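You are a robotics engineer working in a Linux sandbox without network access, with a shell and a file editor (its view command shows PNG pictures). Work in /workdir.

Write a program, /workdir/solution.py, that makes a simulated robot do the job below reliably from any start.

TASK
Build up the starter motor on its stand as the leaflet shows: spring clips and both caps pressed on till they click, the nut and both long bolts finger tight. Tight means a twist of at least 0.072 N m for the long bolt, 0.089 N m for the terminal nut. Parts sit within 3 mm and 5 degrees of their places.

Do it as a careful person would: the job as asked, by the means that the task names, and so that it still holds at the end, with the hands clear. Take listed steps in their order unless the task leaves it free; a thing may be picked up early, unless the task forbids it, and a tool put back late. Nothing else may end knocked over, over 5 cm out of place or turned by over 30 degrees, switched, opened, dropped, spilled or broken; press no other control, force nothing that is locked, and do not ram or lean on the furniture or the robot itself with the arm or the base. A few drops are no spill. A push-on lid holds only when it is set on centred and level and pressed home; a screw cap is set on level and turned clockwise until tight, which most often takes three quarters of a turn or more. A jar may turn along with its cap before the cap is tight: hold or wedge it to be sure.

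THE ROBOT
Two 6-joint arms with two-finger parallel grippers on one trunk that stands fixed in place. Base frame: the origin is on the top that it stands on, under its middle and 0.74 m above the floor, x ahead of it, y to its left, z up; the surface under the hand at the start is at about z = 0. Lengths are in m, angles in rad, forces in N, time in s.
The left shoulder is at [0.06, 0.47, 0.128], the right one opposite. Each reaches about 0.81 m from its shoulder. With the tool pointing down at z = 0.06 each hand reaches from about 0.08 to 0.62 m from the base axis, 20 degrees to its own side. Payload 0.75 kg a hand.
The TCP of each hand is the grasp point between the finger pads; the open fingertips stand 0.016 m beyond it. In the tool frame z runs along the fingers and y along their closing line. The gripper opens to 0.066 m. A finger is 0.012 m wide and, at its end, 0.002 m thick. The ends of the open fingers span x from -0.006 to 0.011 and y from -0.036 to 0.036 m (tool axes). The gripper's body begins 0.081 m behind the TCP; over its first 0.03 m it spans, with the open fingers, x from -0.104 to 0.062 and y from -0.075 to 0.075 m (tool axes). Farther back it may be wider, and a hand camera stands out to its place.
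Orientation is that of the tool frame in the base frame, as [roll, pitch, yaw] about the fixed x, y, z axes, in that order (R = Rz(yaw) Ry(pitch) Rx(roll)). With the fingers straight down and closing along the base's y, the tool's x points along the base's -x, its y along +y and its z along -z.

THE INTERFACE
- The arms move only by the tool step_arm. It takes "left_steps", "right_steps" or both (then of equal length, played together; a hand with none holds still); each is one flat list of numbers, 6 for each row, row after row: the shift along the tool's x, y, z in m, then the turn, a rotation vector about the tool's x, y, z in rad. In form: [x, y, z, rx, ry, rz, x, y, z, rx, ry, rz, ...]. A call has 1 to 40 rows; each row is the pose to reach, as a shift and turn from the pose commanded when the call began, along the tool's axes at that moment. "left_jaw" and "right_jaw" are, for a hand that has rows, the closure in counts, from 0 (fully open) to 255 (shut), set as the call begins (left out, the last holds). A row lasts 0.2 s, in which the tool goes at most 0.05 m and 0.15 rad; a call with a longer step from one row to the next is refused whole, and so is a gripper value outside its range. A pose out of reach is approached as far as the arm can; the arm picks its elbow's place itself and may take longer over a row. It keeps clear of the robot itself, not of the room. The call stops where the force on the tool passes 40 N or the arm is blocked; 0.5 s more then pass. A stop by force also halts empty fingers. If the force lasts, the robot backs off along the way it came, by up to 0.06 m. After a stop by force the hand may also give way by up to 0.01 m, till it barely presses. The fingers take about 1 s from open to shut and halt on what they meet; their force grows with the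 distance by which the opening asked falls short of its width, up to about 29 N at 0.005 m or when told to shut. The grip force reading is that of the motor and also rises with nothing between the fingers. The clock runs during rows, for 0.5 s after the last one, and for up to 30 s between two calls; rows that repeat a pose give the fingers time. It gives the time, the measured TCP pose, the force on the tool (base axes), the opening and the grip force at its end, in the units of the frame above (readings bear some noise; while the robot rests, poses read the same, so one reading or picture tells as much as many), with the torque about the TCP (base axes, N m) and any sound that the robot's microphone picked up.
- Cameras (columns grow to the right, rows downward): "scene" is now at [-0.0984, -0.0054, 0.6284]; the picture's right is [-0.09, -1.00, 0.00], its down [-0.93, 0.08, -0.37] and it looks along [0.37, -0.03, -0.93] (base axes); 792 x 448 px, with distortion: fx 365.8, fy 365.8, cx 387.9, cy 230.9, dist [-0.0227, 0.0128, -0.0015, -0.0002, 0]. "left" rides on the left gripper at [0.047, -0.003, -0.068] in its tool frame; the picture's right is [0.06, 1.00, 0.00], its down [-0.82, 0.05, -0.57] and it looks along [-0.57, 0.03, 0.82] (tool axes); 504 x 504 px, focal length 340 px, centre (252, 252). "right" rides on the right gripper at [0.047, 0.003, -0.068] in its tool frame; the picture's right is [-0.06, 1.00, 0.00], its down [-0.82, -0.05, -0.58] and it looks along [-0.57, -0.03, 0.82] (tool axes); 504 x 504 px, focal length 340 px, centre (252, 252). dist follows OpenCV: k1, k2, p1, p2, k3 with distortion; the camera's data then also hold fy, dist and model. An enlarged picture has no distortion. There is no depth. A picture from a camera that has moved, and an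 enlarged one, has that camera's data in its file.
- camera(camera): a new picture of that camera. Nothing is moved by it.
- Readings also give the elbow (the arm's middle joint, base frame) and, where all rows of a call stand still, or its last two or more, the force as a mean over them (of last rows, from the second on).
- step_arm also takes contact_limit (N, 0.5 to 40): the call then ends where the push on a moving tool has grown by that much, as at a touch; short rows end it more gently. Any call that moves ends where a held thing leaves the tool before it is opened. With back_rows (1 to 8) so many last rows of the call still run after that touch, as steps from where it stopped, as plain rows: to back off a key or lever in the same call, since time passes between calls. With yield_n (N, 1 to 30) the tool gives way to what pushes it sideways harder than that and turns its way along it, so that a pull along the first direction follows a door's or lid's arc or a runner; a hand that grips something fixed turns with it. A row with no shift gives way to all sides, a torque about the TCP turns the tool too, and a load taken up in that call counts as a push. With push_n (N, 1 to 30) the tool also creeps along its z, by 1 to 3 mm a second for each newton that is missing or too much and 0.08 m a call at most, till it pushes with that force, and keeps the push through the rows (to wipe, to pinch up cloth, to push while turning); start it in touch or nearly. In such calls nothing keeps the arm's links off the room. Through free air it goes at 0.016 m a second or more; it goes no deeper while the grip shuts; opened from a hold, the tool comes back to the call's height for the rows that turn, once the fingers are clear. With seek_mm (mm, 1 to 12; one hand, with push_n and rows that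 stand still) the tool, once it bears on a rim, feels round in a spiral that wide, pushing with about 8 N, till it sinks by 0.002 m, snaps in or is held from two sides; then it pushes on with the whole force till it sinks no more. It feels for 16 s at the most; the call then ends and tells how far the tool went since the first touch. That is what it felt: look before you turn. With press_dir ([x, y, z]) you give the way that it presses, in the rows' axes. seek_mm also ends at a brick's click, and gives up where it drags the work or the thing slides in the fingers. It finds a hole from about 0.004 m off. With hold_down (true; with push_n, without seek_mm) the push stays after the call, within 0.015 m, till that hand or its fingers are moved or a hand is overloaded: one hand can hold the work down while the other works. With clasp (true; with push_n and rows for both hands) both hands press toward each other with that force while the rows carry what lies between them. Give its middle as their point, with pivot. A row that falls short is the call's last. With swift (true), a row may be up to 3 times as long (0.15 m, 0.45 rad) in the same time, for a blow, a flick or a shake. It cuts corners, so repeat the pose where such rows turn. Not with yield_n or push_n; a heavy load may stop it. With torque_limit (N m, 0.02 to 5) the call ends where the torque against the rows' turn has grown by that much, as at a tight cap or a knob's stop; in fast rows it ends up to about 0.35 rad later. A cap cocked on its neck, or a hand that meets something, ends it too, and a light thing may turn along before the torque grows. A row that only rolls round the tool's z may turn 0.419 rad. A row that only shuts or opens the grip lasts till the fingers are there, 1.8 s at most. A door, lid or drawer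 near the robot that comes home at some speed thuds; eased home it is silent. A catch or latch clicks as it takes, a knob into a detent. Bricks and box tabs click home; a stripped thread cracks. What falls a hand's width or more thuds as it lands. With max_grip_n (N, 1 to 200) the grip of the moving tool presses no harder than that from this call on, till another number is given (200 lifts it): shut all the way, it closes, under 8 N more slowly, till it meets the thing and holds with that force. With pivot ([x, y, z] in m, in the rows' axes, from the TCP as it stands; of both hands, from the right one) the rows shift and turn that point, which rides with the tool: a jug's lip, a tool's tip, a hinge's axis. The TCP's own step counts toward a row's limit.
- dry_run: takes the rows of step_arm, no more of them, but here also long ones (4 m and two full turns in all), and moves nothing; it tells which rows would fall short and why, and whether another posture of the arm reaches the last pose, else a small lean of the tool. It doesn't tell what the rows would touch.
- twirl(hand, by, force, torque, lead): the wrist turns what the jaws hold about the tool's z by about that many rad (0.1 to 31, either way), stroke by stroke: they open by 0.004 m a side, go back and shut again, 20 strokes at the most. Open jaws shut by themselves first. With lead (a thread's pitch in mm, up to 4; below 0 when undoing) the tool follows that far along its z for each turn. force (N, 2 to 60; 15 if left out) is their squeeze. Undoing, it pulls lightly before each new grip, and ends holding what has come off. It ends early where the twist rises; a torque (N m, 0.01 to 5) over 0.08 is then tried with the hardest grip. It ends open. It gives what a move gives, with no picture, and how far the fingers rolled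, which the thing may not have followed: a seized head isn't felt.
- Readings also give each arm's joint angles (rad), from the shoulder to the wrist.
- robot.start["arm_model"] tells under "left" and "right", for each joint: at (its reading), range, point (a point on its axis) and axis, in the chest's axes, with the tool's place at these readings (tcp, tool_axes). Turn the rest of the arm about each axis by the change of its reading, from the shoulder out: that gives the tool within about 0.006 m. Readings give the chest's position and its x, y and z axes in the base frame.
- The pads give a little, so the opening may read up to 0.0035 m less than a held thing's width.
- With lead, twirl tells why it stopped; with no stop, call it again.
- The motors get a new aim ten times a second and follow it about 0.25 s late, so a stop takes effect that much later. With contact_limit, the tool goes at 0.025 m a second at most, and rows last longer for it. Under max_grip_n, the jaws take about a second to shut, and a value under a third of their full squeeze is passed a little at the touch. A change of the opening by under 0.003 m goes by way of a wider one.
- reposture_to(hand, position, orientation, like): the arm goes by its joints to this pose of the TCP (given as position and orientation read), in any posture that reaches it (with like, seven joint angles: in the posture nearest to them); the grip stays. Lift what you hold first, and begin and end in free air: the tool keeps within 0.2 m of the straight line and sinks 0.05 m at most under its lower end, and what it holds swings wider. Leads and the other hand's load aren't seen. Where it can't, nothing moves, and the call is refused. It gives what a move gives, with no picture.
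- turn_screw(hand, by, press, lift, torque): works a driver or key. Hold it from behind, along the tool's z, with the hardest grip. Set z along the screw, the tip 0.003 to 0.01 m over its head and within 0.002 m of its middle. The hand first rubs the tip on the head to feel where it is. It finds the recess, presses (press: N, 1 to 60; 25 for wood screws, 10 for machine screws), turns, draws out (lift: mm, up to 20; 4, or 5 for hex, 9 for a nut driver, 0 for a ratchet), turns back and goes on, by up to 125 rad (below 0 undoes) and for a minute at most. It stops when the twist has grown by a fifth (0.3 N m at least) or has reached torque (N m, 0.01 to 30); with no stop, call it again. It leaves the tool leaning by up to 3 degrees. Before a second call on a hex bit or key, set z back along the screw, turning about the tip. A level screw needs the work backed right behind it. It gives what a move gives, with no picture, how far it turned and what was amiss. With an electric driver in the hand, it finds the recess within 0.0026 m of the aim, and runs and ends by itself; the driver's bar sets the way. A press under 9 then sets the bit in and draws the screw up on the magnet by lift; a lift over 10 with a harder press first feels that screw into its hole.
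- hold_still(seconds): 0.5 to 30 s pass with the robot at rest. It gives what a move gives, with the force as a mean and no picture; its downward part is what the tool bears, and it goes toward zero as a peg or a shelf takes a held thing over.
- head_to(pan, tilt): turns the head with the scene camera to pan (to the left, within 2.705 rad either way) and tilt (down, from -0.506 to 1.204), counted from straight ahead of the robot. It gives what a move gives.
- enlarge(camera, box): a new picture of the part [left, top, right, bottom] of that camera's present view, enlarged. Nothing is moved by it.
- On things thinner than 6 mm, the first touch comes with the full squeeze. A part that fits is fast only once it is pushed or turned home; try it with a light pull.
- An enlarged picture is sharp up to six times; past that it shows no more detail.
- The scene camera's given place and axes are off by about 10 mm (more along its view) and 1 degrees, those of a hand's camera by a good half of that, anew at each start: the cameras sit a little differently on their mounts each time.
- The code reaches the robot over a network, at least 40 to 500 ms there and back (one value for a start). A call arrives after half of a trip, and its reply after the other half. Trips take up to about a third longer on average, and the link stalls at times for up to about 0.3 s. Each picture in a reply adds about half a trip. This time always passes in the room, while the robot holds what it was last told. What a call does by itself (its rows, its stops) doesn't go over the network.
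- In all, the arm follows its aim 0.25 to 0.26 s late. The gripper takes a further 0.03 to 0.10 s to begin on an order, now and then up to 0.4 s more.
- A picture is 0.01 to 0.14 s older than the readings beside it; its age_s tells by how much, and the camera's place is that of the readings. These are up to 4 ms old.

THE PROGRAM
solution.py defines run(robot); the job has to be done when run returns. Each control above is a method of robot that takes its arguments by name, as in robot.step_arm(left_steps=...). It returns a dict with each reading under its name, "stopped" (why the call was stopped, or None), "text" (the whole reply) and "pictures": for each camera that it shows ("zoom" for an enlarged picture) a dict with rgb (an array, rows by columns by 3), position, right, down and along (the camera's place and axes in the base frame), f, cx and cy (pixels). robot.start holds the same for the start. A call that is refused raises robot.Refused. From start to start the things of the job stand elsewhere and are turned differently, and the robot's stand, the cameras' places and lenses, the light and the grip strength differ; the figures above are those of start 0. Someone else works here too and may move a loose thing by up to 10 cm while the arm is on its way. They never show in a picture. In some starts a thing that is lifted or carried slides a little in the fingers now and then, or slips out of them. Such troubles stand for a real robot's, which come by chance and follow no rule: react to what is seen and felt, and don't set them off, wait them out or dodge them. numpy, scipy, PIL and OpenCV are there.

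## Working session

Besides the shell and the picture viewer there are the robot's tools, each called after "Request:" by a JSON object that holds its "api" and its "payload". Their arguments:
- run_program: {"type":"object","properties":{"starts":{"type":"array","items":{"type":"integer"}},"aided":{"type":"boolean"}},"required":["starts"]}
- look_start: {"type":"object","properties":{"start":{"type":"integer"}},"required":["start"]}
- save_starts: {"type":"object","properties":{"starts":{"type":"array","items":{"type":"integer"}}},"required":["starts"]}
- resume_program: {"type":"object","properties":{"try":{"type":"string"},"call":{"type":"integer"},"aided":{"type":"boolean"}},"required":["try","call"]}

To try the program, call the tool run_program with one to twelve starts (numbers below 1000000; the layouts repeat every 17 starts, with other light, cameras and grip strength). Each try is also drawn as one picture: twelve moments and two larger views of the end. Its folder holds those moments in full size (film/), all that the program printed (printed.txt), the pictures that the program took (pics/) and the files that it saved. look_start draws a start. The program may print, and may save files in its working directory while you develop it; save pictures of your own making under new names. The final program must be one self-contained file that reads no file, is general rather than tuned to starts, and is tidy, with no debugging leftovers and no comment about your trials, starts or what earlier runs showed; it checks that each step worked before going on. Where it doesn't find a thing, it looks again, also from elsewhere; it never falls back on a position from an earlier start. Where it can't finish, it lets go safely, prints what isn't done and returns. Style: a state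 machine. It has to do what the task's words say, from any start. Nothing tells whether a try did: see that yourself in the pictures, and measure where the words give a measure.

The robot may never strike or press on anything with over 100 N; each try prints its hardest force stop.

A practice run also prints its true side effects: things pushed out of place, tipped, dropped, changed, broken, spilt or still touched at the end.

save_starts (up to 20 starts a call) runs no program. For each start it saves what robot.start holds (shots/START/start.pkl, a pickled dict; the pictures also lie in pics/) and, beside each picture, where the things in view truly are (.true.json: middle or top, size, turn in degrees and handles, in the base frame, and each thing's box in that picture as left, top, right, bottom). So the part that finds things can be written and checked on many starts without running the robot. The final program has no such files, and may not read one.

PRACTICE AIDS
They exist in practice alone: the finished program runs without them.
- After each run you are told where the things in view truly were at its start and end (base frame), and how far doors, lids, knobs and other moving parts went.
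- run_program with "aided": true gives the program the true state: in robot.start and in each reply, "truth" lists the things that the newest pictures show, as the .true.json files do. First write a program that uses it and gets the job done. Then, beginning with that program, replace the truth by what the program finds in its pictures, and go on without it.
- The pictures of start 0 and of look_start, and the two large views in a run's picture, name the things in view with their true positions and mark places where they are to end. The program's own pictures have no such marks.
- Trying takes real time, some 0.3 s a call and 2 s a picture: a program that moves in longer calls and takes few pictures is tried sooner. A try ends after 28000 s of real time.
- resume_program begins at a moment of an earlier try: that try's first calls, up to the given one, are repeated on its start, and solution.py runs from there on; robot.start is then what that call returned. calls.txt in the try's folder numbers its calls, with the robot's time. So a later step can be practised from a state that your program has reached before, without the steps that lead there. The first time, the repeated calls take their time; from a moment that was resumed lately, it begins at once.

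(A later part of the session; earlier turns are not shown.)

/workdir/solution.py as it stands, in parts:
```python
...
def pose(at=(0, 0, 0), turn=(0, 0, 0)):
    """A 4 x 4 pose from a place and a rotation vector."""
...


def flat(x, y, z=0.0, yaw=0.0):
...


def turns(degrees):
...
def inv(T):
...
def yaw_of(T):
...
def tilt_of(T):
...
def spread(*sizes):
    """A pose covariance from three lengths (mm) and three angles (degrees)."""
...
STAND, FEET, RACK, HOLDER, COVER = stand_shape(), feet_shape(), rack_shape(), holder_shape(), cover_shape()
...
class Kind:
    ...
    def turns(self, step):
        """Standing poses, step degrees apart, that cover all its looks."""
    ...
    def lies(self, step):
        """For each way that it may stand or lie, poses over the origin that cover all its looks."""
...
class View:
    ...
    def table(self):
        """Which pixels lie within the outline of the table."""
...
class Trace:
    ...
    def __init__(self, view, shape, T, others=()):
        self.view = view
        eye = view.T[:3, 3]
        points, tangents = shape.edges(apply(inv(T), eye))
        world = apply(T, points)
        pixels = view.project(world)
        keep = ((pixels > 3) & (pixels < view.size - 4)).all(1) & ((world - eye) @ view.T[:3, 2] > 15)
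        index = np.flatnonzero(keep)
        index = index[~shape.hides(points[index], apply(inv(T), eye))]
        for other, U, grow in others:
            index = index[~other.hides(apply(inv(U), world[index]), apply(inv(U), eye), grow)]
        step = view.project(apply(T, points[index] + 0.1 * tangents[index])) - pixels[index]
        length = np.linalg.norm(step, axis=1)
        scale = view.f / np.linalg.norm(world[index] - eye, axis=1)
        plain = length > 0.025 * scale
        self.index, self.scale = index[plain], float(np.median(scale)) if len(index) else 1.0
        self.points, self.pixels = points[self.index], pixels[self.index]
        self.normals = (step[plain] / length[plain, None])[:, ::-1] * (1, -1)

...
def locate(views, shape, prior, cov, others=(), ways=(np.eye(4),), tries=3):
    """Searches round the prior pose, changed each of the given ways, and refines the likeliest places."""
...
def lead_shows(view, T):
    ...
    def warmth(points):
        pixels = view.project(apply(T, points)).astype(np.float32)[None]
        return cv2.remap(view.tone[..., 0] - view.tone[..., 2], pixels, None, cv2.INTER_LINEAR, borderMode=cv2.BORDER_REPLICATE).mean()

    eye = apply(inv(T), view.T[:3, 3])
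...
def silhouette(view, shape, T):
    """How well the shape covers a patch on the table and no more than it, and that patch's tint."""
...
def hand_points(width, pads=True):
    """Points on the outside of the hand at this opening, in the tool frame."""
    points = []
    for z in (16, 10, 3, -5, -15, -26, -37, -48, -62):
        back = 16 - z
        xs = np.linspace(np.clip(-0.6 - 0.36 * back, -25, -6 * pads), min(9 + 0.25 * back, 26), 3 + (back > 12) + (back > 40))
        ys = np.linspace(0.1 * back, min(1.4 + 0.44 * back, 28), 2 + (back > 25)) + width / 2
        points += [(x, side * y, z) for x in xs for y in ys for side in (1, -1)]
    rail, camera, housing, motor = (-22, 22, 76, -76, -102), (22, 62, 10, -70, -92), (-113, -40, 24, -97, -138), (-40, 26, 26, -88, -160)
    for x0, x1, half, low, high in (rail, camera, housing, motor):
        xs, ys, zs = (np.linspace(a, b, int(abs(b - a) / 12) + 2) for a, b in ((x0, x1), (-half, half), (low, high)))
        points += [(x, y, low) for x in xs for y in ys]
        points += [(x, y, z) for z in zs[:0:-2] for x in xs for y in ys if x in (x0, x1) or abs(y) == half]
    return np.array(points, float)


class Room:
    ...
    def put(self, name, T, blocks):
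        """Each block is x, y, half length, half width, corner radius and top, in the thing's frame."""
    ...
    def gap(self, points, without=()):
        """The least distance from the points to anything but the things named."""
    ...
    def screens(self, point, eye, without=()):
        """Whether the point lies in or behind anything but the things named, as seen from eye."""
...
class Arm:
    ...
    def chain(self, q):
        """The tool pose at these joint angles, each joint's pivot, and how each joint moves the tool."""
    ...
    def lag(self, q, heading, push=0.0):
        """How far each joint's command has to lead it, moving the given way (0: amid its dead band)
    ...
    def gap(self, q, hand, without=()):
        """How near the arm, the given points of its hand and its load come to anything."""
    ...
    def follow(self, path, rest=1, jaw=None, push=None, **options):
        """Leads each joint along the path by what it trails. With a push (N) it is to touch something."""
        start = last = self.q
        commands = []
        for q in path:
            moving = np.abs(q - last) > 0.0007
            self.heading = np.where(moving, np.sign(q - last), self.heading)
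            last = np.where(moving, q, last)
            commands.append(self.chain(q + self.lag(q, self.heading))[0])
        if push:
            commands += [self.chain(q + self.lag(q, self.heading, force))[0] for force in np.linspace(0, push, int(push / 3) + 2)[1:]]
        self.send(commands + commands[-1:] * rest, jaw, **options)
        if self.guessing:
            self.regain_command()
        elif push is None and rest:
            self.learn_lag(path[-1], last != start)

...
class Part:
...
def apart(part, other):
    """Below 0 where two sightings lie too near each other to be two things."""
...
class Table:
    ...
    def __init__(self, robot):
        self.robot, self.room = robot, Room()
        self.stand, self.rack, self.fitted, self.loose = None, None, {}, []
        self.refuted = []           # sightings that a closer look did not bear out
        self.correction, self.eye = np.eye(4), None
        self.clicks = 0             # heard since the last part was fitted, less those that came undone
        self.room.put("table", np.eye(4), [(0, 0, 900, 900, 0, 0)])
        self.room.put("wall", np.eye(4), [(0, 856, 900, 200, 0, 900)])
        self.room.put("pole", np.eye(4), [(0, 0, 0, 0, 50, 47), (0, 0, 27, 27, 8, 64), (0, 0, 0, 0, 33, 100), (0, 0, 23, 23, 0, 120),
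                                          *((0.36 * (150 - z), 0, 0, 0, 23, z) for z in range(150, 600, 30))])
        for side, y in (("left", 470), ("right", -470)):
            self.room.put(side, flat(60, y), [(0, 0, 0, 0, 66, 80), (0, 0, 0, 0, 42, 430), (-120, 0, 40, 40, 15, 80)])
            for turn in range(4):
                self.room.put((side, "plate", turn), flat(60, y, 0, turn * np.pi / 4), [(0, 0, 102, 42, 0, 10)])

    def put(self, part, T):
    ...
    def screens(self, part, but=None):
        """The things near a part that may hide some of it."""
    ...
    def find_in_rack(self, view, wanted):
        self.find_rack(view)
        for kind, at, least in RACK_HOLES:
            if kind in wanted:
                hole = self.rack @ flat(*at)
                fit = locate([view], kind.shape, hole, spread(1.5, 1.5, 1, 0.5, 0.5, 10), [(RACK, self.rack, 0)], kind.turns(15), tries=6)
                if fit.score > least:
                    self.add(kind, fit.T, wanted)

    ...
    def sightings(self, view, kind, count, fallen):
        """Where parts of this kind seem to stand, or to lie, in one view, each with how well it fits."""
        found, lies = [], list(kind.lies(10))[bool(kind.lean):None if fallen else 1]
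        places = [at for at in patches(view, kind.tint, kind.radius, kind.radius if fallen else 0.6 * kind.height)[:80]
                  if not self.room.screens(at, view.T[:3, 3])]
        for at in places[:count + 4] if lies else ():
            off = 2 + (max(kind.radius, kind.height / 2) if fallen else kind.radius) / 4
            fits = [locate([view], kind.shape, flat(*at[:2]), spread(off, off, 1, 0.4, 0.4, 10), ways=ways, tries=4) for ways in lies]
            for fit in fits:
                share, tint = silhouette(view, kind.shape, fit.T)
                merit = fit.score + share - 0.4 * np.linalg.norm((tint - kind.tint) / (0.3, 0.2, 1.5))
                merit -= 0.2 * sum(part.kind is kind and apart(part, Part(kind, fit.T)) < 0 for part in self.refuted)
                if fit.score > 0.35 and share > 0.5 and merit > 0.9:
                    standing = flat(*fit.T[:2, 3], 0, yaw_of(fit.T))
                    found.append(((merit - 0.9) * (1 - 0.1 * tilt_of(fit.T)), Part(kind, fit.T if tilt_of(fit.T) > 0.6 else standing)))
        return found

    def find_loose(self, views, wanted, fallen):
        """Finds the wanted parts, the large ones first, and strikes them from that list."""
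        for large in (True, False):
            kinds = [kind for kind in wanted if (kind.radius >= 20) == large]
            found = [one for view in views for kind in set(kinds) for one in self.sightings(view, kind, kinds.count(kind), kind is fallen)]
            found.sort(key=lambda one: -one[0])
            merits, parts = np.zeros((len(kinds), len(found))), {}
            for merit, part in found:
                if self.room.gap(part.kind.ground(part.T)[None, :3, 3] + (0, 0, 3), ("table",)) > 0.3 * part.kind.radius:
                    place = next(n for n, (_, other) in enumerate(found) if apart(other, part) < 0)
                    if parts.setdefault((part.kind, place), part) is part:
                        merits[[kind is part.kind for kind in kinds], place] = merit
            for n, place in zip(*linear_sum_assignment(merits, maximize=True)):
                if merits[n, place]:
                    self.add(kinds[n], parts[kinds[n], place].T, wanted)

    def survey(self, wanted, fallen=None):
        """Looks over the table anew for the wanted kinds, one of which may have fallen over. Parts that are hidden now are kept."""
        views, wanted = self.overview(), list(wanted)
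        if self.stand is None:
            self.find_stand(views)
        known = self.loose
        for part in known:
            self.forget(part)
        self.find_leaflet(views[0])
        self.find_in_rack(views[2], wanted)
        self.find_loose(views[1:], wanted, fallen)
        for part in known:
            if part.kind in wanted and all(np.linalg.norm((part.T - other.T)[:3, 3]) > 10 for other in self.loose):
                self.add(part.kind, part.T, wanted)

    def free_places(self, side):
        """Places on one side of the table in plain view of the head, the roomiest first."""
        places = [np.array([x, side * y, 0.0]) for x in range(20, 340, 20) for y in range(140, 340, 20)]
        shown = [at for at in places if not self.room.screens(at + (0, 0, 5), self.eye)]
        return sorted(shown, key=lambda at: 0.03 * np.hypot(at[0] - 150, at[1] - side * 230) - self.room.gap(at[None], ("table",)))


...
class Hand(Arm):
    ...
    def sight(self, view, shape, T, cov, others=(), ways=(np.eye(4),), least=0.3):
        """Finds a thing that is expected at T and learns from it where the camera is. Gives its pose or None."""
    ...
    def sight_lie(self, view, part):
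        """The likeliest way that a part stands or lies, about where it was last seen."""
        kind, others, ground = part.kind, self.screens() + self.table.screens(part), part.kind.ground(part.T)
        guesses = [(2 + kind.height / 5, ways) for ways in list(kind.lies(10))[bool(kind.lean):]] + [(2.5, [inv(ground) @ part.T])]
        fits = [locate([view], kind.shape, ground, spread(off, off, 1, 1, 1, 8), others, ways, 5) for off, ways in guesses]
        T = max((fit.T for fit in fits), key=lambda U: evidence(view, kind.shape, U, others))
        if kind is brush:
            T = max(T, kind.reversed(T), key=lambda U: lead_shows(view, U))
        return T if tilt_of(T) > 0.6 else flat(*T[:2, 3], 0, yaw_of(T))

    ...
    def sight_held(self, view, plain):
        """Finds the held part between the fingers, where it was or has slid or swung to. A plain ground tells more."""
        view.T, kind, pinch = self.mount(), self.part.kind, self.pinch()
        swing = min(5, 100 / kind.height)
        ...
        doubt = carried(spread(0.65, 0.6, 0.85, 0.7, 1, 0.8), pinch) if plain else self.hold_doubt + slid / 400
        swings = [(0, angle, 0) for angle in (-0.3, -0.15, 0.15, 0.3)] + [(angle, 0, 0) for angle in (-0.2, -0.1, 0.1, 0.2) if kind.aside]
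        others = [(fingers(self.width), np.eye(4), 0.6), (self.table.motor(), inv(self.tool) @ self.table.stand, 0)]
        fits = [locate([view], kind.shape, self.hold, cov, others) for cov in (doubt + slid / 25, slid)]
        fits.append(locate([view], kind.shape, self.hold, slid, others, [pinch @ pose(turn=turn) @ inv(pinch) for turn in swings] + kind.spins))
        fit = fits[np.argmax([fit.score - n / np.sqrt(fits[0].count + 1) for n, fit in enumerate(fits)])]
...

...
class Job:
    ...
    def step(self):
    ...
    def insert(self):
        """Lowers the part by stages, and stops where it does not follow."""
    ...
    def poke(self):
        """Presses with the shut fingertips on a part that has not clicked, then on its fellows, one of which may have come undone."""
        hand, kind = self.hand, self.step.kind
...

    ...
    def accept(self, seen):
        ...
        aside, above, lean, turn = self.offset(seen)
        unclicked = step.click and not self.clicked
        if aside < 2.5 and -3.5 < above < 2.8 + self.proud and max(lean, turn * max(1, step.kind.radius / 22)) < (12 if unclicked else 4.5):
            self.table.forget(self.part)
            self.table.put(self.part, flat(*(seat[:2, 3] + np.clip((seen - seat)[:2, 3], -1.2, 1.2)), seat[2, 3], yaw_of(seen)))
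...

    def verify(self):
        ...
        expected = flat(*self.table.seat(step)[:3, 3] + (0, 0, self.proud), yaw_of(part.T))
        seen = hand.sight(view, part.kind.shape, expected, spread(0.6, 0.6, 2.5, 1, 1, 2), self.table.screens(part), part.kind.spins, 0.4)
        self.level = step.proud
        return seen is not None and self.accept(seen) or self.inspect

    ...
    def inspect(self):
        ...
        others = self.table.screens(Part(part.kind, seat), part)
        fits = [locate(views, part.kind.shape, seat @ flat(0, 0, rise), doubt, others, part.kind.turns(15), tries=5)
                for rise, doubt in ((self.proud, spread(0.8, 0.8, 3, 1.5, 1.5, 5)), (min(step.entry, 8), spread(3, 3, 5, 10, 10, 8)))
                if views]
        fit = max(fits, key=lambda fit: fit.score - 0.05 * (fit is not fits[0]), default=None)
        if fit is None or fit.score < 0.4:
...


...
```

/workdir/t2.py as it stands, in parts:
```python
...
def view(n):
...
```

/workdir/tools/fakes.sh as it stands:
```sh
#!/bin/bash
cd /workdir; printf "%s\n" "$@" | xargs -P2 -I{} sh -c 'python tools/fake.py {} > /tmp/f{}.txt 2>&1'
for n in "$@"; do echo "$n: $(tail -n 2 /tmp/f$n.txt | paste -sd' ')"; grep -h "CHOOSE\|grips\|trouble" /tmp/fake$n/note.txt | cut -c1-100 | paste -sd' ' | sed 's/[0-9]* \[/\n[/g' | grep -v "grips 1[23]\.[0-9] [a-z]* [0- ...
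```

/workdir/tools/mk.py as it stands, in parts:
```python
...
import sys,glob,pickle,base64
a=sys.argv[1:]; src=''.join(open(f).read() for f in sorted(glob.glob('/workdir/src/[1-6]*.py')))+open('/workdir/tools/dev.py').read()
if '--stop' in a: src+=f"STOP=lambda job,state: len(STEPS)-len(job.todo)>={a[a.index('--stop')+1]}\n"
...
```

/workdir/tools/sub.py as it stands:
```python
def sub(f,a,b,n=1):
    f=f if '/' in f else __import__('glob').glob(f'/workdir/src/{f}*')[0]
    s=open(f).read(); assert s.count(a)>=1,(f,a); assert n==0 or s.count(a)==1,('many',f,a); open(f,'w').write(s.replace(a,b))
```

```bash
cd /workdir && cat > /tmp/e.py <<'EOF'
import sys
sys.path.insert(0,'/workdir/tools')
from sub import sub
sub('40',"""        scale = view.f / np.linalg.norm(world[index] - eye, axis=1)
        plain = length > 0.025 * scale
        self.index, self.scale = index[plain], float(np.median(scale)) if len(index) else 1.0
""","""        plain = length > 0.025 * view.f / np.linalg.norm(world[index] - eye, axis=1)
        self.index = index[plain]
""")
sub('40',"""        return cv2.remap(view.tone[..., 0] - view.tone[..., 2], pixels, None, cv2.INTER_LINEAR, borderMode=cv2.BORDER_REPLICATE).mean()
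""","""        redder = view.tone[..., 0] - view.tone[..., 2]
        return cv2.remap(redder, pixels, None, cv2.INTER_LINEAR, borderMode=cv2.BORDER_REPLICATE).mean()
""")
sub('45',"""    rail, camera, housing, motor = (-22, 22, 76, -76, -102), (22, 62, 10, -70, -92), (-113, -40, 24, -97, -138), (-40, 26, 26, -88, -160)
    for x0, x1, half, low, high in (rail, camera, housing, motor):
""","""    rail, camera = (-22, 22, 76, -76, -102), (22, 62, 10, -70, -92)
    drive, wrist = (-113, -40, 24, -97, -138), (-40, 26, 26, -88, -160)
    for x0, x1, half, low, high in (rail, camera, drive, wrist):
""")
sub('50',"""            commands += [self.chain(q + self.lag(q, self.heading, force))[0] for force in np.linspace(0, push, int(push / 3) + 2)[1:]]
""","""            forces = np.linspace(0, push, int(push / 3) + 2)[1:]
            commands += [self.chain(last_aim + self.lag(last_aim, self.heading, force))[0] for force in forces]
""".replace("last_aim","path[-1]"))
sub('55',"""        self.room.put("pole", np.eye(4), [(0, 0, 0, 0, 50, 47), (0, 0, 27, 27, 8, 64), (0, 0, 0, 0, 33, 100), (0, 0, 23, 23, 0, 120),
                                          *((0.36 * (150 - z), 0, 0, 0, 23, z) for z in range(150, 600, 30))])
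""","""        socket = [(0, 0, 0, 0, 50, 47), (0, 0, 27, 27, 8, 64), (0, 0, 0, 0, 33, 100), (0, 0, 23, 23, 0, 120)]
        self.room.put("pole", np.eye(4), socket + [(0.36 * (150 - z), 0, 0, 0, 23, z) for z in range(150, 600, 30)])
""")
sub('55',"""                hole = self.rack @ flat(*at)
                fit = locate([view], kind.shape, hole, spread(1.5, 1.5, 1, 0.5, 0.5, 10), [(RACK, self.rack, 0)], kind.turns(15), tries=6)
""","""                hole, doubt = self.rack @ flat(*at), spread(1.5, 1.5, 1, 0.5, 0.5, 10)
                fit = locate([view], kind.shape, hole, doubt, [(RACK, self.rack, 0)], kind.turns(15), tries=6)
""")
sub('55',"""        for at in places[:count + 4] if lies else ():
            off = 2 + (max(kind.radius, kind.height / 2) if fallen else kind.radius) / 4
            fits = [locate([view], kind.shape, flat(*at[:2]), spread(off, off, 1, 0.4, 0.4, 10), ways=ways, tries=4) for ways in lies]
            for fit in fits:
                share, tint = silhouette(view, kind.shape, fit.T)
                merit = fit.score + share - 0.4 * np.linalg.norm((tint - kind.tint) / (0.3, 0.2, 1.5))
                merit -= 0.2 * sum(part.kind is kind and apart(part, Part(kind, fit.T)) < 0 for part in self.refuted)
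                if fit.score > 0.35 and share > 0.5 and merit > 0.9:
                    standing = flat(*fit.T[:2, 3], 0, yaw_of(fit.T))
                    found.append(((merit - 0.9) * (1 - 0.1 * tilt_of(fit.T)), Part(kind, fit.T if tilt_of(fit.T) > 0.6 else standing)))
""","""        off = 2 + (max(kind.radius, kind.height / 2) if fallen else kind.radius) / 4
        for at, ways in product(places[:count + 4], lies):
            fit = locate([view], kind.shape, flat(*at[:2]), spread(off, off, 1, 0.4, 0.4, 10), ways=ways, tries=4)
            share, tint = silhouette(view, kind.shape, fit.T)
            merit = fit.score + share - 0.4 * np.linalg.norm((tint - kind.tint) / (0.3, 0.2, 1.5))
            merit -= 0.2 * sum(part.kind is kind and apart(part, Part(kind, fit.T)) < 0 for part in self.refuted)
            if fit.score > 0.35 and share > 0.5 and merit > 0.9:
                T = fit.T if tilt_of(fit.T) > 0.6 else flat(*fit.T[:2, 3], 0, yaw_of(fit.T))
                found.append(((merit - 0.9) * (1 - 0.1 * tilt_of(fit.T)), Part(kind, T)))
""")
sub('55',"""            found = [one for view in views for kind in set(kinds) for one in self.sightings(view, kind, kinds.count(kind), kind is fallen)]
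""","""            found = [one for view, kind in product(views, set(kinds))
                     for one in self.sightings(view, kind, kinds.count(kind), kind is fallen)]
""")
sub('55','''"""Looks over the table anew for the wanted kinds, one of which may have fallen over. Parts that are hidden now are kept."""''',
 '''"""Looks over the table anew for the wanted kinds, one of which may have fallen over. Hidden parts are kept."""''')
sub('55',"""        return sorted(shown, key=lambda at: 0.03 * np.hypot(at[0] - 150, at[1] - side * 230) - self.room.gap(at[None], ("table",)))
""","""        handy = np.array([150, side * 230, 0])
        return sorted(shown, key=lambda at: 0.03 * np.linalg.norm(at - handy) - self.room.gap(at[None], ("table",)))
""")
sub('58',"""        guesses = [(2 + kind.height / 5, ways) for ways in list(kind.lies(10))[bool(kind.lean):]] + [(2.5, [inv(ground) @ part.T])]
""","""        guesses = [(2 + kind.height / 5, ways) for ways in list(kind.lies(10))[bool(kind.lean):]]
        guesses.append((2.5, [inv(ground) @ part.T]))
""")
sub('58',"""        swings = [(0, angle, 0) for angle in (-0.3, -0.15, 0.15, 0.3)] + [(angle, 0, 0) for angle in (-0.2, -0.1, 0.1, 0.2) if kind.aside]
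""","""        swings = [(0, angle, 0) for angle in (-0.3, -0.15, 0.15, 0.3)]
        swings += [(angle, 0, 0) for angle in (-0.2, -0.1, 0.1, 0.2) if kind.aside]
        ways = [pinch @ pose(turn=turn) @ inv(pinch) for turn in swings] + kind.spins
""")
sub('58',"""slid, others, [pinch @ pose(turn=turn) @ inv(pinch) for turn in swings] + kind.spins))""","""slid, others, ways))""")
sub('60','''"""Presses with the shut fingertips on a part that has not clicked, then on its fellows, one of which may have come undone."""''',
'''"""Presses with the shut fingertips on a part that has not clicked, then on its fellows, which may have come undone."""''')
sub('60',"""        unclicked = step.click and not self.clicked
        if aside < 2.5 and -3.5 < above < 2.8 + self.proud and max(lean, turn * max(1, step.kind.radius / 22)) < (12 if unclicked else 4.5):
""","""        unclicked, askew = step.click and not self.clicked, max(lean, turn * max(1, step.kind.radius / 22))
        if aside < 2.5 and -3.5 < above < 2.8 + self.proud and askew < (12 if unclicked else 4.5):
""")
sub('60',"""        seen = hand.sight(view, part.kind.shape, expected, spread(0.6, 0.6, 2.5, 1, 1, 2), self.table.screens(part), part.kind.spins, 0.4)
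""","""        doubt = spread(0.6, 0.6, 2.5, 1, 1, 2)
        seen = hand.sight(view, part.kind.shape, expected, doubt, self.table.screens(part), part.kind.spins, least=0.4)
""")
sub('60',"""        fits = [locate(views, part.kind.shape, seat @ flat(0, 0, rise), doubt, others, part.kind.turns(15), tries=5)
                for rise, doubt in ((self.proud, spread(0.8, 0.8, 3, 1.5, 1.5, 5)), (min(step.entry, 8), spread(3, 3, 5, 10, 10, 8)))
                if views]
""","""        seated, askew = (self.proud, spread(0.8, 0.8, 3, 1.5, 1.5, 5)), (min(step.entry, 8), spread(3, 3, 5, 10, 10, 8))
        fits = [locate(views, part.kind.shape, seat @ flat(0, 0, rise), doubt, others, part.kind.turns(15), tries=5)
                for rise, doubt in (seated, askew) if views]
""")
EOF
python /tmp/e.py && python tools/mk.py && bash tools/fakes.sh 2 13; python tools/final.py; awk 'length>130' solution.py | wc -l
```

```text
2: The motor is built up. 684 calls 97 s
[1086s] CHOOSE red cap 647   grips 11.5 right 11.5 35 True 
13: The motor is built up. 644 calls 98 s
[431s] CHOOSE brush 264   grips 8.6 right 0.0 18 True 
[644s] CHOOSE thrust collar 399   grips 9.4 left 22.9 39 True 
attrs never read set()
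left over []
2139 lines, longest 130
0
```

Request:
{"api": "run_program", "payload": {"starts": [108,109,110,111,112,113,114,115,116,117,118,119], "aided": false}}

```text
start 108: the program ran to its end; ended at 1358 s after 717 calls; force stops 0; side effects: none; picture: runs/033_start108/film.png
truly, at the start (base frame, m): drive pinion middle [0.298, 0.153, 0.022], turned -77.0 degrees; round centre plate middle [0.28, 0.286, 0.01], turned -101.0 degrees; field housing middle [0.193, 0.15, 0.032], turned -93.0 degrees; small armature middle [0.26, -0.253, 0.093], turned -90.0 degrees; strapped brush holder middle [0.16, 0.312, 0.008], turned -95.0 degrees; thrust collar middle [0.037, 0.103, 0.004], turned -66.0 degrees; eared end cover middle [0.028, 0.272, 0.023], turned -90.0 degrees; copper brush middle [0.119, -0.218, 0.008], turned -101.0 degrees; copper brush middle [0.049, -0.252, 0.008], turned -65.0 degrees; copper brush middle [0.188, -0.209, 0.008], turned -58.0 degrees; copper brush middle [0.164, -0.244, 0.008], turned -53.0 degrees; spring clip middle [0.192, -0.146, 0.012], turned -52.0 degrees; spring clip middle [0.181, -0.292, 0.012], turned -52.0 degrees; spring clip middle [0.017, -0.261, 0.012], turned -97.0 degrees; spring clip middle [0.086, -0.223, 0.012], turned -133.0 degrees; long bolt middle [0.26, -0.31, 0.063], turned -90.0 degrees
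truly, at the end (base frame, m): round centre plate middle [0.184, 0.005, 0.088], turned -156.0 degrees; field housing middle [0.183, 0.005, 0.114], turned -100.0 degrees; small armature middle [0.184, 0.005, 0.101], turned -42.0 degrees; strapped brush holder middle [0.184, -0.013, 0.149], turned -90.0 degrees; thrust collar middle [0.184, 0.005, 0.173], turned -95.0 degrees; eared end cover middle [0.185, 0.005, 0.172], turned -90.0 degrees; copper brush middle [0.169, -0.009, 0.157], turned -136.0 degrees; copper brush middle [0.199, -0.01, 0.157], turned -45.0 degrees; copper brush middle [0.169, 0.019, 0.157], turned 135.0 degrees; copper brush middle [0.198, 0.02, 0.157], turned 45.0 degrees; spring clip middle [0.199, -0.01, 0.161], turned 135.0 degrees; spring clip middle [0.199, 0.02, 0.161], turned 45.0 degrees; spring clip middle [0.169, -0.01, 0.161], turned -136.0 degrees; spring clip middle [0.169, 0.02, 0.161], turned 135.0 degrees; long bolt middle [0.142, 0.005, 0.132], turned -84.0 degrees; long bolt middle [0.228, 0.005, 0.132], turned -142.0 degrees
Trouble: the armature is no longer in the hand.
The motor is built up.

start 109: the program ran to its end; ended at 676 s after 327 calls; force stops 0; side effects: none; picture: runs/033_start109/film.png
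truly, at the start (base frame, m): drive pinion middle [0.307, 0.183, 0.022], turned -77.0 degrees; round centre plate middle [0.277, 0.301, 0.01], turned -87.0 degrees; field housing middle [0.174, 0.167, 0.032], turned -60.0 degrees; small armature middle [0.26, -0.253, 0.093], turned -90.0 degrees; strapped brush holder middle [0.161, 0.297, 0.008], turned -85.0 degrees; thrust collar middle [0.098, 0.127, 0.004], turned -79.0 degrees; eared end cover middle [0.043, 0.307, 0.023], turned -114.0 degrees; copper brush middle [0.054, -0.148, 0.008], turned -76.0 degrees; copper brush middle [0.255, -0.189, 0.008], turned -71.0 degrees; copper brush middle [0.057, -0.182, 0.008], turned -93.0 degrees; copper brush middle [0.194, -0.271, 0.008], turned -113.0 degrees; spring clip middle [0.048, -0.082, 0.012], turned -85.0 degrees; spring clip middle [0.177, -0.179, 0.012], turned -91.0 degrees; spring clip middle [0.079, -0.297, 0.012], turned -97.0 degrees; spring clip middle [0.201, -0.403, 0.012], turned -65.0 degrees; long bolt middle [0.26, -0.31, 0.063], turned -90.0 degrees
truly, at the end (base frame, m): field housing middle [0.184, 0.006, 0.114], turned -62.0 degrees; small armature middle [0.185, 0.005, 0.101], turned -83.0 degrees; strapped brush holder middle [0.119, 0.359, 0.008], turned -86.0 degrees; thrust collar middle [0.098, 0.127, 0.004], turned -79.0 degrees; eared end cover middle [0.043, 0.307, 0.023], turned -114.0 degrees; copper brush middle [0.054, -0.148, 0.008], turned -76.0 degrees; copper brush middle [0.255, -0.189, 0.008], turned -71.0 degrees; copper brush middle [0.057, -0.182, 0.008], turned -93.0 degrees; copper brush middle [0.194, -0.271, 0.008], turned -113.0 degrees; spring clip middle [0.048, -0.082, 0.012], turned -85.0 degrees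; spring clip middle [0.177, -0.179, 0.012], turned -91.0 degrees; spring clip middle [0.079, -0.297, 0.012], turned -97.0 degrees; spring clip middle [0.201, -0.403, 0.012], turned -65.0 degrees; long bolt middle [0.26, -0.31, 0.063], turned -90.0 degrees; long bolt middle [0.26, -0.35, 0.063], turned -90.0 degrees; terminal nut middle [0.026, -0.223, 0.008], turned -104.0 degrees
Trouble: the brush holder is not where it was.
Trouble: the brush holder is not to be seen.
Trouble: the brush holder is not to be seen.
Trouble: the brush holder is not to be seen.
Trouble: the brush holder is not to be seen.
Trouble: the brush holder is not to be seen.
Trouble: the brush holder is not to be seen.
Not done: brush holder, terminal nut, brush, brush, brush, brush, spring clip, spring clip, spring clip, spring clip, thrust collar, end cover, long bolt, long bolt, red cap, grey cap

start 110: the program ran to its end; ended at 1268 s after 738 calls; force stops 0; side effects: none; picture: runs/033_start110/film.png
truly, at the start (base frame, m): drive pinion middle [0.243, 0.161, 0.022], turned -97.0 degrees; round centre plate middle [0.322, 0.256, 0.01], turned -70.0 degrees; field housing middle [0.157, 0.153, 0.032], turned -117.0 degrees; small armature middle [0.26, -0.253, 0.093], turned -90.0 degrees; strapped brush holder middle [0.161, 0.297, 0.008], turned -85.0 degrees; thrust collar middle [0.084, 0.053, 0.004], turned -90.0 degrees; eared end cover middle [0.036, 0.241, 0.023], turned -102.0 degrees; copper brush middle [0.184, -0.184, 0.008], turned -95.0 degrees; copper brush middle [0.047, -0.154, 0.008], turned -129.0 degrees; copper brush middle [0.183, -0.256, 0.008], turned -69.0 degrees; copper brush middle [0.175, -0.315, 0.008], turned -73.0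 degrees; spring clip middle [0.04, -0.115, 0.012], turned -99.0 degrees; spring clip middle [0.154, -0.212, 0.012], turned -48.0 degrees; spring clip middle [0.159, -0.347, 0.012], turned -117.0 degrees; spring clip middle [0.083, -0.222, 0.012], turned -78.0 degrees; long bolt middle [0.26, -0.31, 0.063], turned -90.0 degrees
truly, at the end (base frame, m): drive pinion middle [0.184, 0.005, 0.056], turned -127.0 degrees; round centre plate middle [0.184, 0.005, 0.088], turned -98.0 degrees; field housing middle [0.183, 0.005, 0.114], turned -122.0 degrees; small armature middle [0.184, 0.005, 0.101], turned -66.0 degrees; strapped brush holder middle [0.184, -0.013, 0.149], turned -90.0 degrees; thrust collar middle [0.184, 0.005, 0.173], turned 157.0 degrees; eared end cover middle [0.185, 0.005, 0.172], turned -90.0 degrees; copper brush middle [0.17, 0.019, 0.157], turned 136.0 degrees; copper brush middle [0.169, -0.009, 0.157], turned -135.0 degrees; copper brush middle [0.198, 0.02, 0.157], turned 45.0 degrees; copper brush middle [0.197, -0.009, 0.157], turned -45.0 degrees; spring clip middle [0.169, -0.01, 0.161], turned 45.0 degrees; spring clip middle [0.199, -0.01, 0.161], turned -44.0 degrees; spring clip middle [0.199, 0.021, 0.161], turned 46.0 degrees; spring clip middle [0.168, 0.021, 0.161], turned 136.0 degrees; long bolt middle [0.228, 0.005, 0.132], turned -101.0 degrees
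The motor is built up.

start 111: the program ran to its end; ended at 1272 s after 733 calls; force stops 0; side effects: none; picture: runs/033_start111/film.png
truly, at the start (base frame, m): drive pinion middle [0.278, 0.13, 0.022], turned -76.0 degrees; round centre plate middle [0.266, 0.281, 0.01], turned -86.0 degrees; field housing middle [0.196, 0.159, 0.032], turned -100.0 degrees; small armature middle [0.26, -0.253, 0.093], turned -90.0 degrees; strapped brush holder middle [0.162, 0.297, 0.008], turned -85.0 degrees; thrust collar middle [0.054, 0.16, 0.004], turned -87.0 degrees; eared end cover middle [0.048, 0.248, 0.023], turned -103.0 degrees; copper brush middle [0.143, -0.207, 0.008], turned -136.0 degrees; copper brush middle [0.185, -0.187, 0.008], turned -94.0 degrees; copper brush middle [0.204, -0.158, 0.008], turned -51.0 degrees; copper brush middle [0.164, -0.274, 0.008], turned -87.0 degrees; spring clip middle [0.126, -0.147, 0.012], turned -84.0 degrees; spring clip middle [0.033, -0.191, 0.012], turned -85.0 degrees; spring clip middle [0.095, -0.276, 0.012], turned -87.0 degrees; spring clip middle [0.188, -0.326, 0.012], turned -70.0 degrees; long bolt middle [0.26, -0.31, 0.063], turned -90.0 degrees
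truly, at the end (base frame, m): field housing middle [0.185, 0.005, 0.114], turned -103.0 degrees; small armature middle [0.185, 0.005, 0.101], turned -53.0 degrees; strapped brush holder middle [0.185, -0.013, 0.149], turned -90.0 degrees; thrust collar middle [0.184, 0.005, 0.173], turned -91.0 degrees; eared end cover middle [0.185, 0.004, 0.172], turned -90.0 degrees; copper brush middle [0.199, 0.019, 0.157], turned 45.0 degrees; copper brush middle [0.2, -0.01, 0.157], turned 135.0 degrees; copper brush middle [0.171, -0.009, 0.157], turned 45.0 degrees; copper brush middle [0.171, 0.02, 0.157], turned -45.0 degrees; spring clip middle [0.17, -0.01, 0.161], turned -135.0 degrees; spring clip middle [0.201, 0.021, 0.161], turned 45.0 degrees; spring clip middle [0.201, -0.01, 0.161], turned -45.0 degrees; spring clip middle [0.17, 0.021, 0.161], turned -45.0 degrees; long bolt middle [0.228, 0.005, 0.132], turned -109.0 degrees; long bolt middle [0.142, 0.005, 0.132], turned -118.0 degrees; terminal nut middle [0.185, -0.057, 0.155], turned -150.0 degrees
Trouble: the brush holder is not where it was.
The motor is built up.

start 112: the program ran to its end; ended at 1394 s after 753 calls; force stops 0; side effects: none; picture: runs/033_start112/film.png
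truly, at the start (base frame, m): drive pinion middle [0.294, 0.094, 0.022], turned -58.0 degrees; round centre plate middle [0.352, 0.244, 0.01], turned -93.0 degrees; field housing middle [0.177, 0.161, 0.032], turned -86.0 degrees; small armature middle [0.26, -0.253, 0.093], turned -90.0 degrees; strapped brush holder middle [0.169, 0.312, 0.008], turned -90.0 degrees; thrust collar middle [0.079, 0.055, 0.004], turned -122.0 degrees; eared end cover middle [0.047, 0.247, 0.023], turned -101.0 degrees; copper brush middle [0.273, -0.144, 0.008], turned -103.0 degrees; copper brush middle [0.186, -0.279, 0.008], turned -99.0 degrees; copper brush middle [0.207, -0.2, 0.008], turned -68.0 degrees; copper brush middle [0.192, -0.352, 0.008], turned -42.0 degrees; spring clip middle [0.068, -0.204, 0.012], turned -57.0 degrees; spring clip middle [0.074, -0.139, 0.012], turned -73.0 degrees; spring clip middle [0.127, -0.236, 0.012], turned -92.0 degrees; spring clip middle [0.131, -0.28, 0.012], turned -90.0 degrees; long bolt middle [0.26, -0.31, 0.063], turned -90.0 degrees
truly, at the end (base frame, m): drive pinion middle [0.185, 0.005, 0.056], turned -59.0 degrees; round centre plate middle [0.185, 0.005, 0.088], turned -128.0 degrees; field housing middle [0.185, 0.006, 0.114], turned -93.0 degrees; small armature middle [0.185, 0.005, 0.101], turned -65.0 degrees; strapped brush holder middle [0.185, -0.013, 0.149], turned -90.0 degrees; thrust collar middle [0.185, 0.005, 0.173], turned -24.0 degrees; eared end cover middle [0.185, 0.005, 0.172], turned -90.0 degrees; copper brush middle [0.17, 0.02, 0.157], turned 134.0 degrees; copper brush middle [0.199, 0.019, 0.157], turned -135.0 degrees; copper brush middle [0.198, -0.008, 0.157], turned 135.0 degrees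; copper brush middle [0.171, -0.009, 0.157], turned 44.0 degrees; spring clip middle [0.169, 0.021, 0.161], turned 135.0 degrees; spring clip middle [0.2, 0.021, 0.161], turned -135.0 degrees; spring clip middle [0.2, -0.01, 0.161], turned -45.0 degrees; spring clip middle [0.169, -0.01, 0.161], turned -136.0 degrees; long bolt middle [0.228, 0.005, 0.132], turned -144.0 degrees
The motor is built up.

start 113: the program ran to its end; ended at 1342 s after 760 calls; force stops 0; side effects: none; picture: runs/033_start113/film.png
truly, at the start (base frame, m): drive pinion middle [0.278, 0.129, 0.022], turned -102.0 degrees; round centre plate middle [0.276, 0.255, 0.01], turned -82.0 degrees; field housing middle [0.152, 0.149, 0.032], turned -82.0 degrees; small armature middle [0.26, -0.253, 0.093], turned -90.0 degrees; strapped brush holder middle [0.17, 0.329, 0.008], turned -91.0 degrees; thrust collar middle [0.084, 0.217, 0.004], turned -59.0 degrees; eared end cover middle [0.049, 0.297, 0.023], turned -90.0 degrees; copper brush middle [0.171, -0.142, 0.008], turned -109.0 degrees; copper brush middle [0.221, -0.165, 0.008], turned -105.0 degrees; copper brush middle [0.159, -0.197, 0.008], turned -106.0 degrees; copper brush middle [0.174, -0.263, 0.008], turned -101.0 degrees; spring clip middle [0.134, -0.157, 0.012], turned -79.0 degrees; spring clip middle [0.173, -0.298, 0.012], turned -77.0 degrees; spring clip middle [0.195, -0.208, 0.012], turned -133.0 degrees; spring clip middle [0.091, -0.244, 0.012], turned -96.0 degrees; long bolt middle [0.26, -0.31, 0.063], turned -90.0 degrees
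truly, at the end (base frame, m): drive pinion middle [0.184, 0.006, 0.056], turned -132.0 degrees; round centre plate middle [0.184, 0.006, 0.088], turned -112.0 degrees; field housing middle [0.183, 0.006, 0.114], turned -88.0 degrees; small armature middle [0.184, 0.006, 0.101], turned -32.0 degrees; strapped brush holder middle [0.184, -0.013, 0.149], turned -90.0 degrees; thrust collar middle [0.184, 0.006, 0.173], turned -66.0 degrees; eared end cover middle [0.185, 0.006, 0.172], turned -90.0 degrees; copper brush middle [0.171, 0.018, 0.157], turned 135.0 degrees; copper brush middle [0.198, 0.019, 0.157], turned 45.0 degrees; copper brush middle [0.17, -0.009, 0.157], turned -137.0 degrees; copper brush middle [0.198, -0.009, 0.157], turned 134.0 degrees; spring clip middle [0.169, -0.01, 0.161], turned -135.0 degrees; spring clip middle [0.169, 0.021, 0.161], turned 136.0 degrees; spring clip middle [0.199, -0.01, 0.161], turned -45.0 degrees; spring clip middle [0.199, 0.021, 0.161], turned 45.0 degrees; long bolt middle [0.142, 0.005, 0.132], turned 31.0 degrees
The motor is built up.

start 114: the program ran to its end; ended at 1669 s after 780 calls; force stops 0; side effects: none; picture: runs/033_start114/film.png
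truly, at the start (base frame, m): drive pinion middle [0.264, 0.173, 0.022], turned -78.0 degrees; round centre plate middle [0.27, 0.277, 0.01], turned -84.0 degrees; field housing middle [0.184, 0.185, 0.032], turned -83.0 degrees; small armature middle [0.26, -0.253, 0.093], turned -90.0 degrees; strapped brush holder middle [0.168, 0.325, 0.008], turned -90.0 degrees; thrust collar middle [0.012, 0.105, 0.004], turned -73.0 degrees; eared end cover middle [0.048, 0.289, 0.023], turned -90.0 degrees; copper brush middle [0.125, -0.186, 0.008], turned -114.0 degrees; copper brush middle [0.07, -0.154, 0.008], turned -93.0 degrees; copper brush middle [0.252, -0.187, 0.008], turned -77.0 degrees; copper brush middle [0.144, -0.337, 0.008], turned -85.0 degrees; spring clip middle [0.15, -0.245, 0.012], turned -52.0 degrees; spring clip middle [0.136, -0.142, 0.012], turned -113.0 degrees; spring clip middle [0.2, -0.28, 0.012], turned -95.0 degrees; spring clip middle [0.058, -0.355, 0.012], turned -97.0 degrees; long bolt middle [0.26, -0.31, 0.063], turned -90.0 degrees
truly, at the end (base frame, m): field housing middle [0.186, 0.005, 0.114], turned -89.0 degrees; small armature middle [0.185, 0.005, 0.101], turned -59.0 degrees; strapped brush holder middle [0.185, -0.012, 0.149], turned -90.0 degrees; thrust collar middle [0.185, 0.005, 0.173], turned 66.0 degrees; eared end cover middle [0.185, 0.006, 0.172], turned -90.0 degrees; copper brush middle [0.171, -0.009, 0.157], turned 45.0 degrees; copper brush middle [0.199, 0.019, 0.157], turned 45.0 degrees; copper brush middle [0.2, -0.009, 0.157], turned 135.0 degrees; copper brush middle [0.171, 0.02, 0.157], turned -46.0 degrees; spring clip middle [0.201, 0.021, 0.161], turned 45.0 degrees; spring clip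 middle [0.17, 0.021, 0.161], turned 135.0 degrees; spring clip middle [0.17, -0.009, 0.161], turned -135.0 degrees; spring clip middle [0.201, -0.009, 0.161], turned -45.0 degrees; long bolt middle [0.142, 0.005, 0.132], turned -95.0 degrees; long bolt middle [0.228, 0.005, 0.132], turned 101.0 degrees; terminal nut middle [0.185, -0.057, 0.155], turned -14.0 degrees
Trouble: the right arm stopped short: out of reach.
The motor is built up.

start 115: the program ran to its end; ended at 1288 s after 734 calls; force stops 0; side effects: none; picture: runs/033_start115/film.png
truly, at the start (base frame, m): drive pinion middle [0.352, 0.148, 0.022], turned -62.0 degrees; round centre plate middle [0.363, 0.237, 0.01], turned -94.0 degrees; field housing middle [0.144, 0.149, 0.032], turned -90.0 degrees; small armature middle [0.26, -0.253, 0.093], turned -90.0 degrees; strapped brush holder middle [0.168, 0.314, 0.008], turned -87.0 degrees; thrust collar middle [0.051, 0.059, 0.004], turned -121.0 degrees; eared end cover middle [0.048, 0.241, 0.023], turned -95.0 degrees; copper brush middle [0.264, -0.159, 0.008], turned -73.0 degrees; copper brush middle [0.173, -0.262, 0.008], turned -80.0 degrees; copper brush middle [0.146, -0.259, 0.008], turned -93.0 degrees; copper brush middle [0.127, -0.3, 0.008], turned -114.0 degrees; spring clip middle [0.156, -0.208, 0.012], turned -83.0 degrees; spring clip middle [0.095, -0.2, 0.012], turned -110.0 degrees; spring clip middle [-0.016, -0.26, 0.012], turned -93.0 degrees; spring clip middle [0.157, -0.379, 0.012], turned -118.0 degrees; long bolt middle [0.26, -0.31, 0.063], turned -90.0 degrees
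truly, at the end (base frame, m): round centre plate middle [0.184, 0.005, 0.088], turned -125.0 degrees; field housing middle [0.184, 0.005, 0.114], turned -102.0 degrees; small armature middle [0.185, 0.005, 0.101], turned -84.0 degrees; strapped brush holder middle [0.184, -0.013, 0.149], turned -90.0 degrees; thrust collar middle [0.185, 0.005, 0.173], turned 174.0 degrees; eared end cover middle [0.185, 0.005, 0.172], turned -90.0 degrees; copper brush middle [0.198, 0.02, 0.157], turned -135.0 degrees; copper brush middle [0.17, -0.008, 0.157], turned -136.0 degrees; copper brush middle [0.199, -0.009, 0.157], turned -45.0 degrees; copper brush middle [0.169, 0.02, 0.157], turned 135.0 degrees; spring clip middle [0.169, 0.021, 0.161], turned -45.0 degrees; spring clip middle [0.2, 0.021, 0.161], turned 45.0 degrees; spring clip middle [0.169, -0.01, 0.161], turned -135.0 degrees; spring clip middle [0.2, -0.01, 0.161], turned -45.0 degrees; long bolt middle [0.142, 0.005, 0.132], turned -117.0 degrees; long bolt middle [0.228, 0.005, 0.132], turned -173.0 degrees
Trouble: the field housing is not where it was.
The motor is built up.

start 116: the program ran to its end; ended at 1503 s after 759 calls; force stops 0; side effects: none; picture: runs/033_start116/film.png
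truly, at the start (base frame, m): drive pinion middle [0.271, 0.149, 0.022], turned -98.0 degrees; round centre plate middle [0.28, 0.313, 0.01], turned -84.0 degrees; field housing middle [0.163, 0.189, 0.032], turned -91.0 degrees; small armature middle [0.26, -0.253, 0.093], turned -90.0 degrees; strapped brush holder middle [0.162, 0.297, 0.008], turned -85.0 degrees; thrust collar middle [0.026, 0.102, 0.004], turned -109.0 degrees; eared end cover middle [0.043, 0.314, 0.023], turned -103.0 degrees; copper brush middle [0.198, -0.194, 0.008], turned -67.0 degrees; copper brush middle [0.132, -0.178, 0.008], turned -71.0 degrees; copper brush middle [0.125, -0.236, 0.008], turned -50.0 degrees; copper brush middle [0.165, -0.382, 0.008], turned -99.0 degrees; spring clip middle [0.036, -0.092, 0.012], turned -94.0 degrees; spring clip middle [0.028, -0.182, 0.012], turned -54.0 degrees; spring clip middle [0.162, -0.27, 0.012], turned -111.0 degrees; spring clip middle [0.206, -0.388, 0.012], turned -91.0 degrees; long bolt middle [0.26, -0.31, 0.063], turned -90.0 degrees
truly, at the end (base frame, m): drive pinion middle [0.185, 0.005, 0.056], turned -128.0 degrees; field housing middle [0.185, 0.005, 0.114], turned -97.0 degrees; small armature middle [0.184, 0.005, 0.101], turned -51.0 degrees; strapped brush holder middle [0.185, -0.013, 0.149], turned -90.0 degrees; thrust collar middle [0.184, 0.005, 0.173], turned 35.0 degrees; eared end cover middle [0.185, 0.005, 0.172], turned 90.0 degrees; copper brush middle [0.17, -0.009, 0.157], turned 45.0 degrees; copper brush middle [0.199, 0.02, 0.157], turned 45.0 degrees; copper brush middle [0.17, 0.02, 0.157], turned 135.0 degrees; copper brush middle [0.199, -0.008, 0.157], turned 135.0 degrees; spring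 clip middle [0.17, 0.021, 0.161], turned 135.0 degrees; spring clip middle [0.201, 0.021, 0.161], turned 45.0 degrees; spring clip middle [0.17, -0.01, 0.161], turned -135.0 degrees; spring clip middle [0.201, -0.01, 0.161], turned -45.0 degrees; long bolt middle [0.142, 0.005, 0.132], turned -86.0 degrees; long bolt middle [0.228, 0.005, 0.132], turned -169.0 degrees
The motor is built up.

start 117: the program ran to its end; ended at 1483 s after 772 calls; force stops 0; side effects: none; picture: runs/033_start117/film.png
truly, at the start (base frame, m): drive pinion middle [0.323, 0.034, 0.022], turned -87.0 degrees; round centre plate middle [0.282, 0.231, 0.01], turned -121.0 degrees; field housing middle [0.126, 0.135, 0.032], turned -87.0 degrees; small armature middle [0.26, -0.253, 0.093], turned -90.0 degrees; strapped brush holder middle [0.155, 0.249, 0.008], turned -90.0 degrees; thrust collar middle [0.034, 0.111, 0.004], turned -76.0 degrees; eared end cover middle [0.033, 0.281, 0.023], turned -95.0 degrees; copper brush middle [0.195, -0.24, 0.008], turned -126.0 degrees; copper brush middle [0.197, -0.289, 0.008], turned -85.0 degrees; copper brush middle [0.234, -0.188, 0.008], turned -62.0 degrees; copper brush middle [0.194, -0.322, 0.008], turned -83.0 degrees; spring clip middle [0.102, -0.193, 0.012], turned -119.0 degrees; spring clip middle [0.077, -0.107, 0.012], turned -82.0 degrees; spring clip middle [0.035, -0.279, 0.012], turned -75.0 degrees; spring clip middle [0.071, -0.267, 0.012], turned -66.0 degrees; long bolt middle [0.26, -0.31, 0.063], turned -90.0 degrees
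truly, at the end (base frame, m): drive pinion middle [0.185, 0.005, 0.056], turned -111.0 degrees; round centre plate middle [0.185, 0.005, 0.088], turned -157.0 degrees; field housing middle [0.185, 0.004, 0.114], turned -56.0 degrees; small armature middle [0.185, 0.004, 0.101], turned -56.0 degrees; strapped brush holder middle [0.185, -0.014, 0.149], turned -90.0 degrees; thrust collar middle [0.185, 0.004, 0.173], turned -115.0 degrees; eared end cover middle [0.185, 0.005, 0.172], turned -90.0 degrees; copper brush middle [0.199, 0.019, 0.157], turned 44.0 degrees; copper brush middle [0.2, -0.011, 0.157], turned -45.0 degrees; copper brush middle [0.171, 0.019, 0.157], turned -45.0 degrees; copper brush middle [0.17, -0.011, 0.157], turned -136.0 degrees; spring clip middle [0.2, 0.019, 0.161], turned 45.0 degrees; spring clip middle [0.17, 0.019, 0.161], turned 135.0 degrees; spring clip middle [0.2, -0.011, 0.161], turned -45.0 degrees; spring clip middle [0.17, -0.011, 0.161], turned -136.0 degrees; long bolt middle [0.228, 0.005, 0.132], turned -116.0 degrees
Trouble: the fingers missed the brush.
The motor is built up.

start 118: the program ran to its end; ended at 1681 s after 982 calls; force stops 0; side effects: none; picture: runs/033_start118/film.png
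truly, at the start (base frame, m): drive pinion middle [0.306, 0.091, 0.022], turned -109.0 degrees; round centre plate middle [0.3, 0.305, 0.01], turned -95.0 degrees; field housing middle [0.135, 0.164, 0.032], turned -104.0 degrees; small armature middle [0.26, -0.253, 0.093], turned -90.0 degrees; strapped brush holder middle [0.165, 0.302, 0.008], turned -90.0 degrees; thrust collar middle [0.033, 0.105, 0.004], turned -77.0 degrees; eared end cover middle [0.045, 0.311, 0.023], turned -111.0 degrees; copper brush middle [0.155, -0.135, 0.008], turned -93.0 degrees; copper brush middle [0.136, -0.179, 0.008], turned -124.0 degrees; copper brush middle [0.201, -0.314, 0.008], turned -61.0 degrees; copper brush middle [0.039, -0.289, 0.008], turned -102.0 degrees; spring clip middle [0.017, -0.126, 0.012], turned -101.0 degrees; spring clip middle [0.004, -0.2, 0.012], turned -67.0 degrees; spring clip middle [0.206, -0.159, 0.012], turned -125.0 degrees; spring clip middle [0.128, -0.367, 0.012], turned -98.0 degrees; long bolt middle [0.26, -0.31, 0.063], turned -90.0 degrees
truly, at the end (base frame, m): field housing middle [0.184, 0.005, 0.114], turned -78.0 degrees; small armature middle [0.185, 0.005, 0.101], turned -69.0 degrees; strapped brush holder middle [0.184, -0.013, 0.149], turned -90.0 degrees; eared end cover middle [0.185, 0.006, 0.172], turned 90.0 degrees; long bolt middle [0.142, 0.005, 0.132], turned -86.0 degrees; long bolt middle [0.228, 0.005, 0.132], turned -162.0 degrees; terminal nut middle [0.185, -0.057, 0.155], turned 179.0 degrees; steel dust cap middle [0.185, 0.006, 0.192], turned -112.0 degrees; rubber terminal cap middle [0.185, -0.078, 0.15], turned -144.0 degrees; leaflet middle [0.48, 0.109, 0.133], turned -85.0 degrees
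Trouble: the left arm stopped short: stopped in row 8 (left hand): the held thing left the tool; the commanded pose is now the measured one.
Trouble: the brush does not go in.
Trouble: the brush does not go in.
Trouble: the grey cap is not where it was.
The motor is built up.

start 119: the program ran to its end; ended at 1411 s after 775 calls; force stops 0; side effects: none; picture: runs/033_start119/film.png
truly, at the start (base frame, m): drive pinion middle [0.243, 0.191, 0.022], turned -69.0 degrees; round centre plate middle [0.335, 0.28, 0.01], turned -79.0 degrees; field housing middle [0.116, 0.132, 0.032], turned -91.0 degrees; small armature middle [0.26, -0.253, 0.093], turned -90.0 degrees; strapped brush holder middle [0.167, 0.291, 0.008], turned -85.0 degrees; thrust collar middle [0.022, 0.072, 0.004], turned -88.0 degrees; eared end cover middle [0.035, 0.256, 0.023], turned -110.0 degrees; copper brush middle [0.143, -0.151, 0.008], turned -113.0 degrees; copper brush middle [0.138, -0.26, 0.008], turned -110.0 degrees; copper brush middle [0.075, -0.157, 0.008], turned -90.0 degrees; copper brush middle [0.133, -0.201, 0.008], turned -96.0 degrees; spring clip middle [0.076, -0.092, 0.012], turned -66.0 degrees; spring clip middle [0.182, -0.267, 0.012], turned -106.0 degrees; spring clip middle [0.058, -0.285, 0.012], turned -76.0 degrees; spring clip middle [0.174, -0.393, 0.012], turned -103.0 degrees; long bolt middle [0.26, -0.31, 0.063], turned -90.0 degrees
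truly, at the end (base frame, m): field housing middle [0.185, 0.005, 0.114], turned -62.0 degrees; small armature middle [0.185, 0.005, 0.101], turned -90.0 degrees; strapped brush holder middle [0.185, -0.012, 0.149], turned -90.0 degrees; thrust collar middle [0.185, 0.006, 0.173], turned -155.0 degrees; eared end cover middle [0.185, 0.005, 0.172], turned -90.0 degrees; copper brush middle [0.199, 0.02, 0.157], turned 45.0 degrees; copper brush middle [0.199, -0.007, 0.157], turned -45.0 degrees; copper brush middle [0.171, 0.021, 0.157], turned 135.0 degrees; copper brush middle [0.17, -0.008, 0.157], turned 45.0 degrees; spring clip middle [0.17, 0.021, 0.161], turned -45.0 degrees; spring clip middle [0.2, 0.021, 0.161], turned 45.0 degrees; spring clip middle [0.2, -0.009, 0.161], turned -45.0 degrees; spring clip middle [0.17, -0.009, 0.161], turned -135.0 degrees; long bolt middle [0.228, 0.005, 0.132], turned -118.0 degrees; long bolt middle [0.142, 0.005, 0.132], turned -109.0 degrees; terminal nut middle [0.185, -0.057, 0.155], turned -108.0 degrees
Trouble: the left arm stopped short: stopped in row 5 (left hand): the held thing left the tool; the commanded pose is now the measured one.
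The motor is built up.
```

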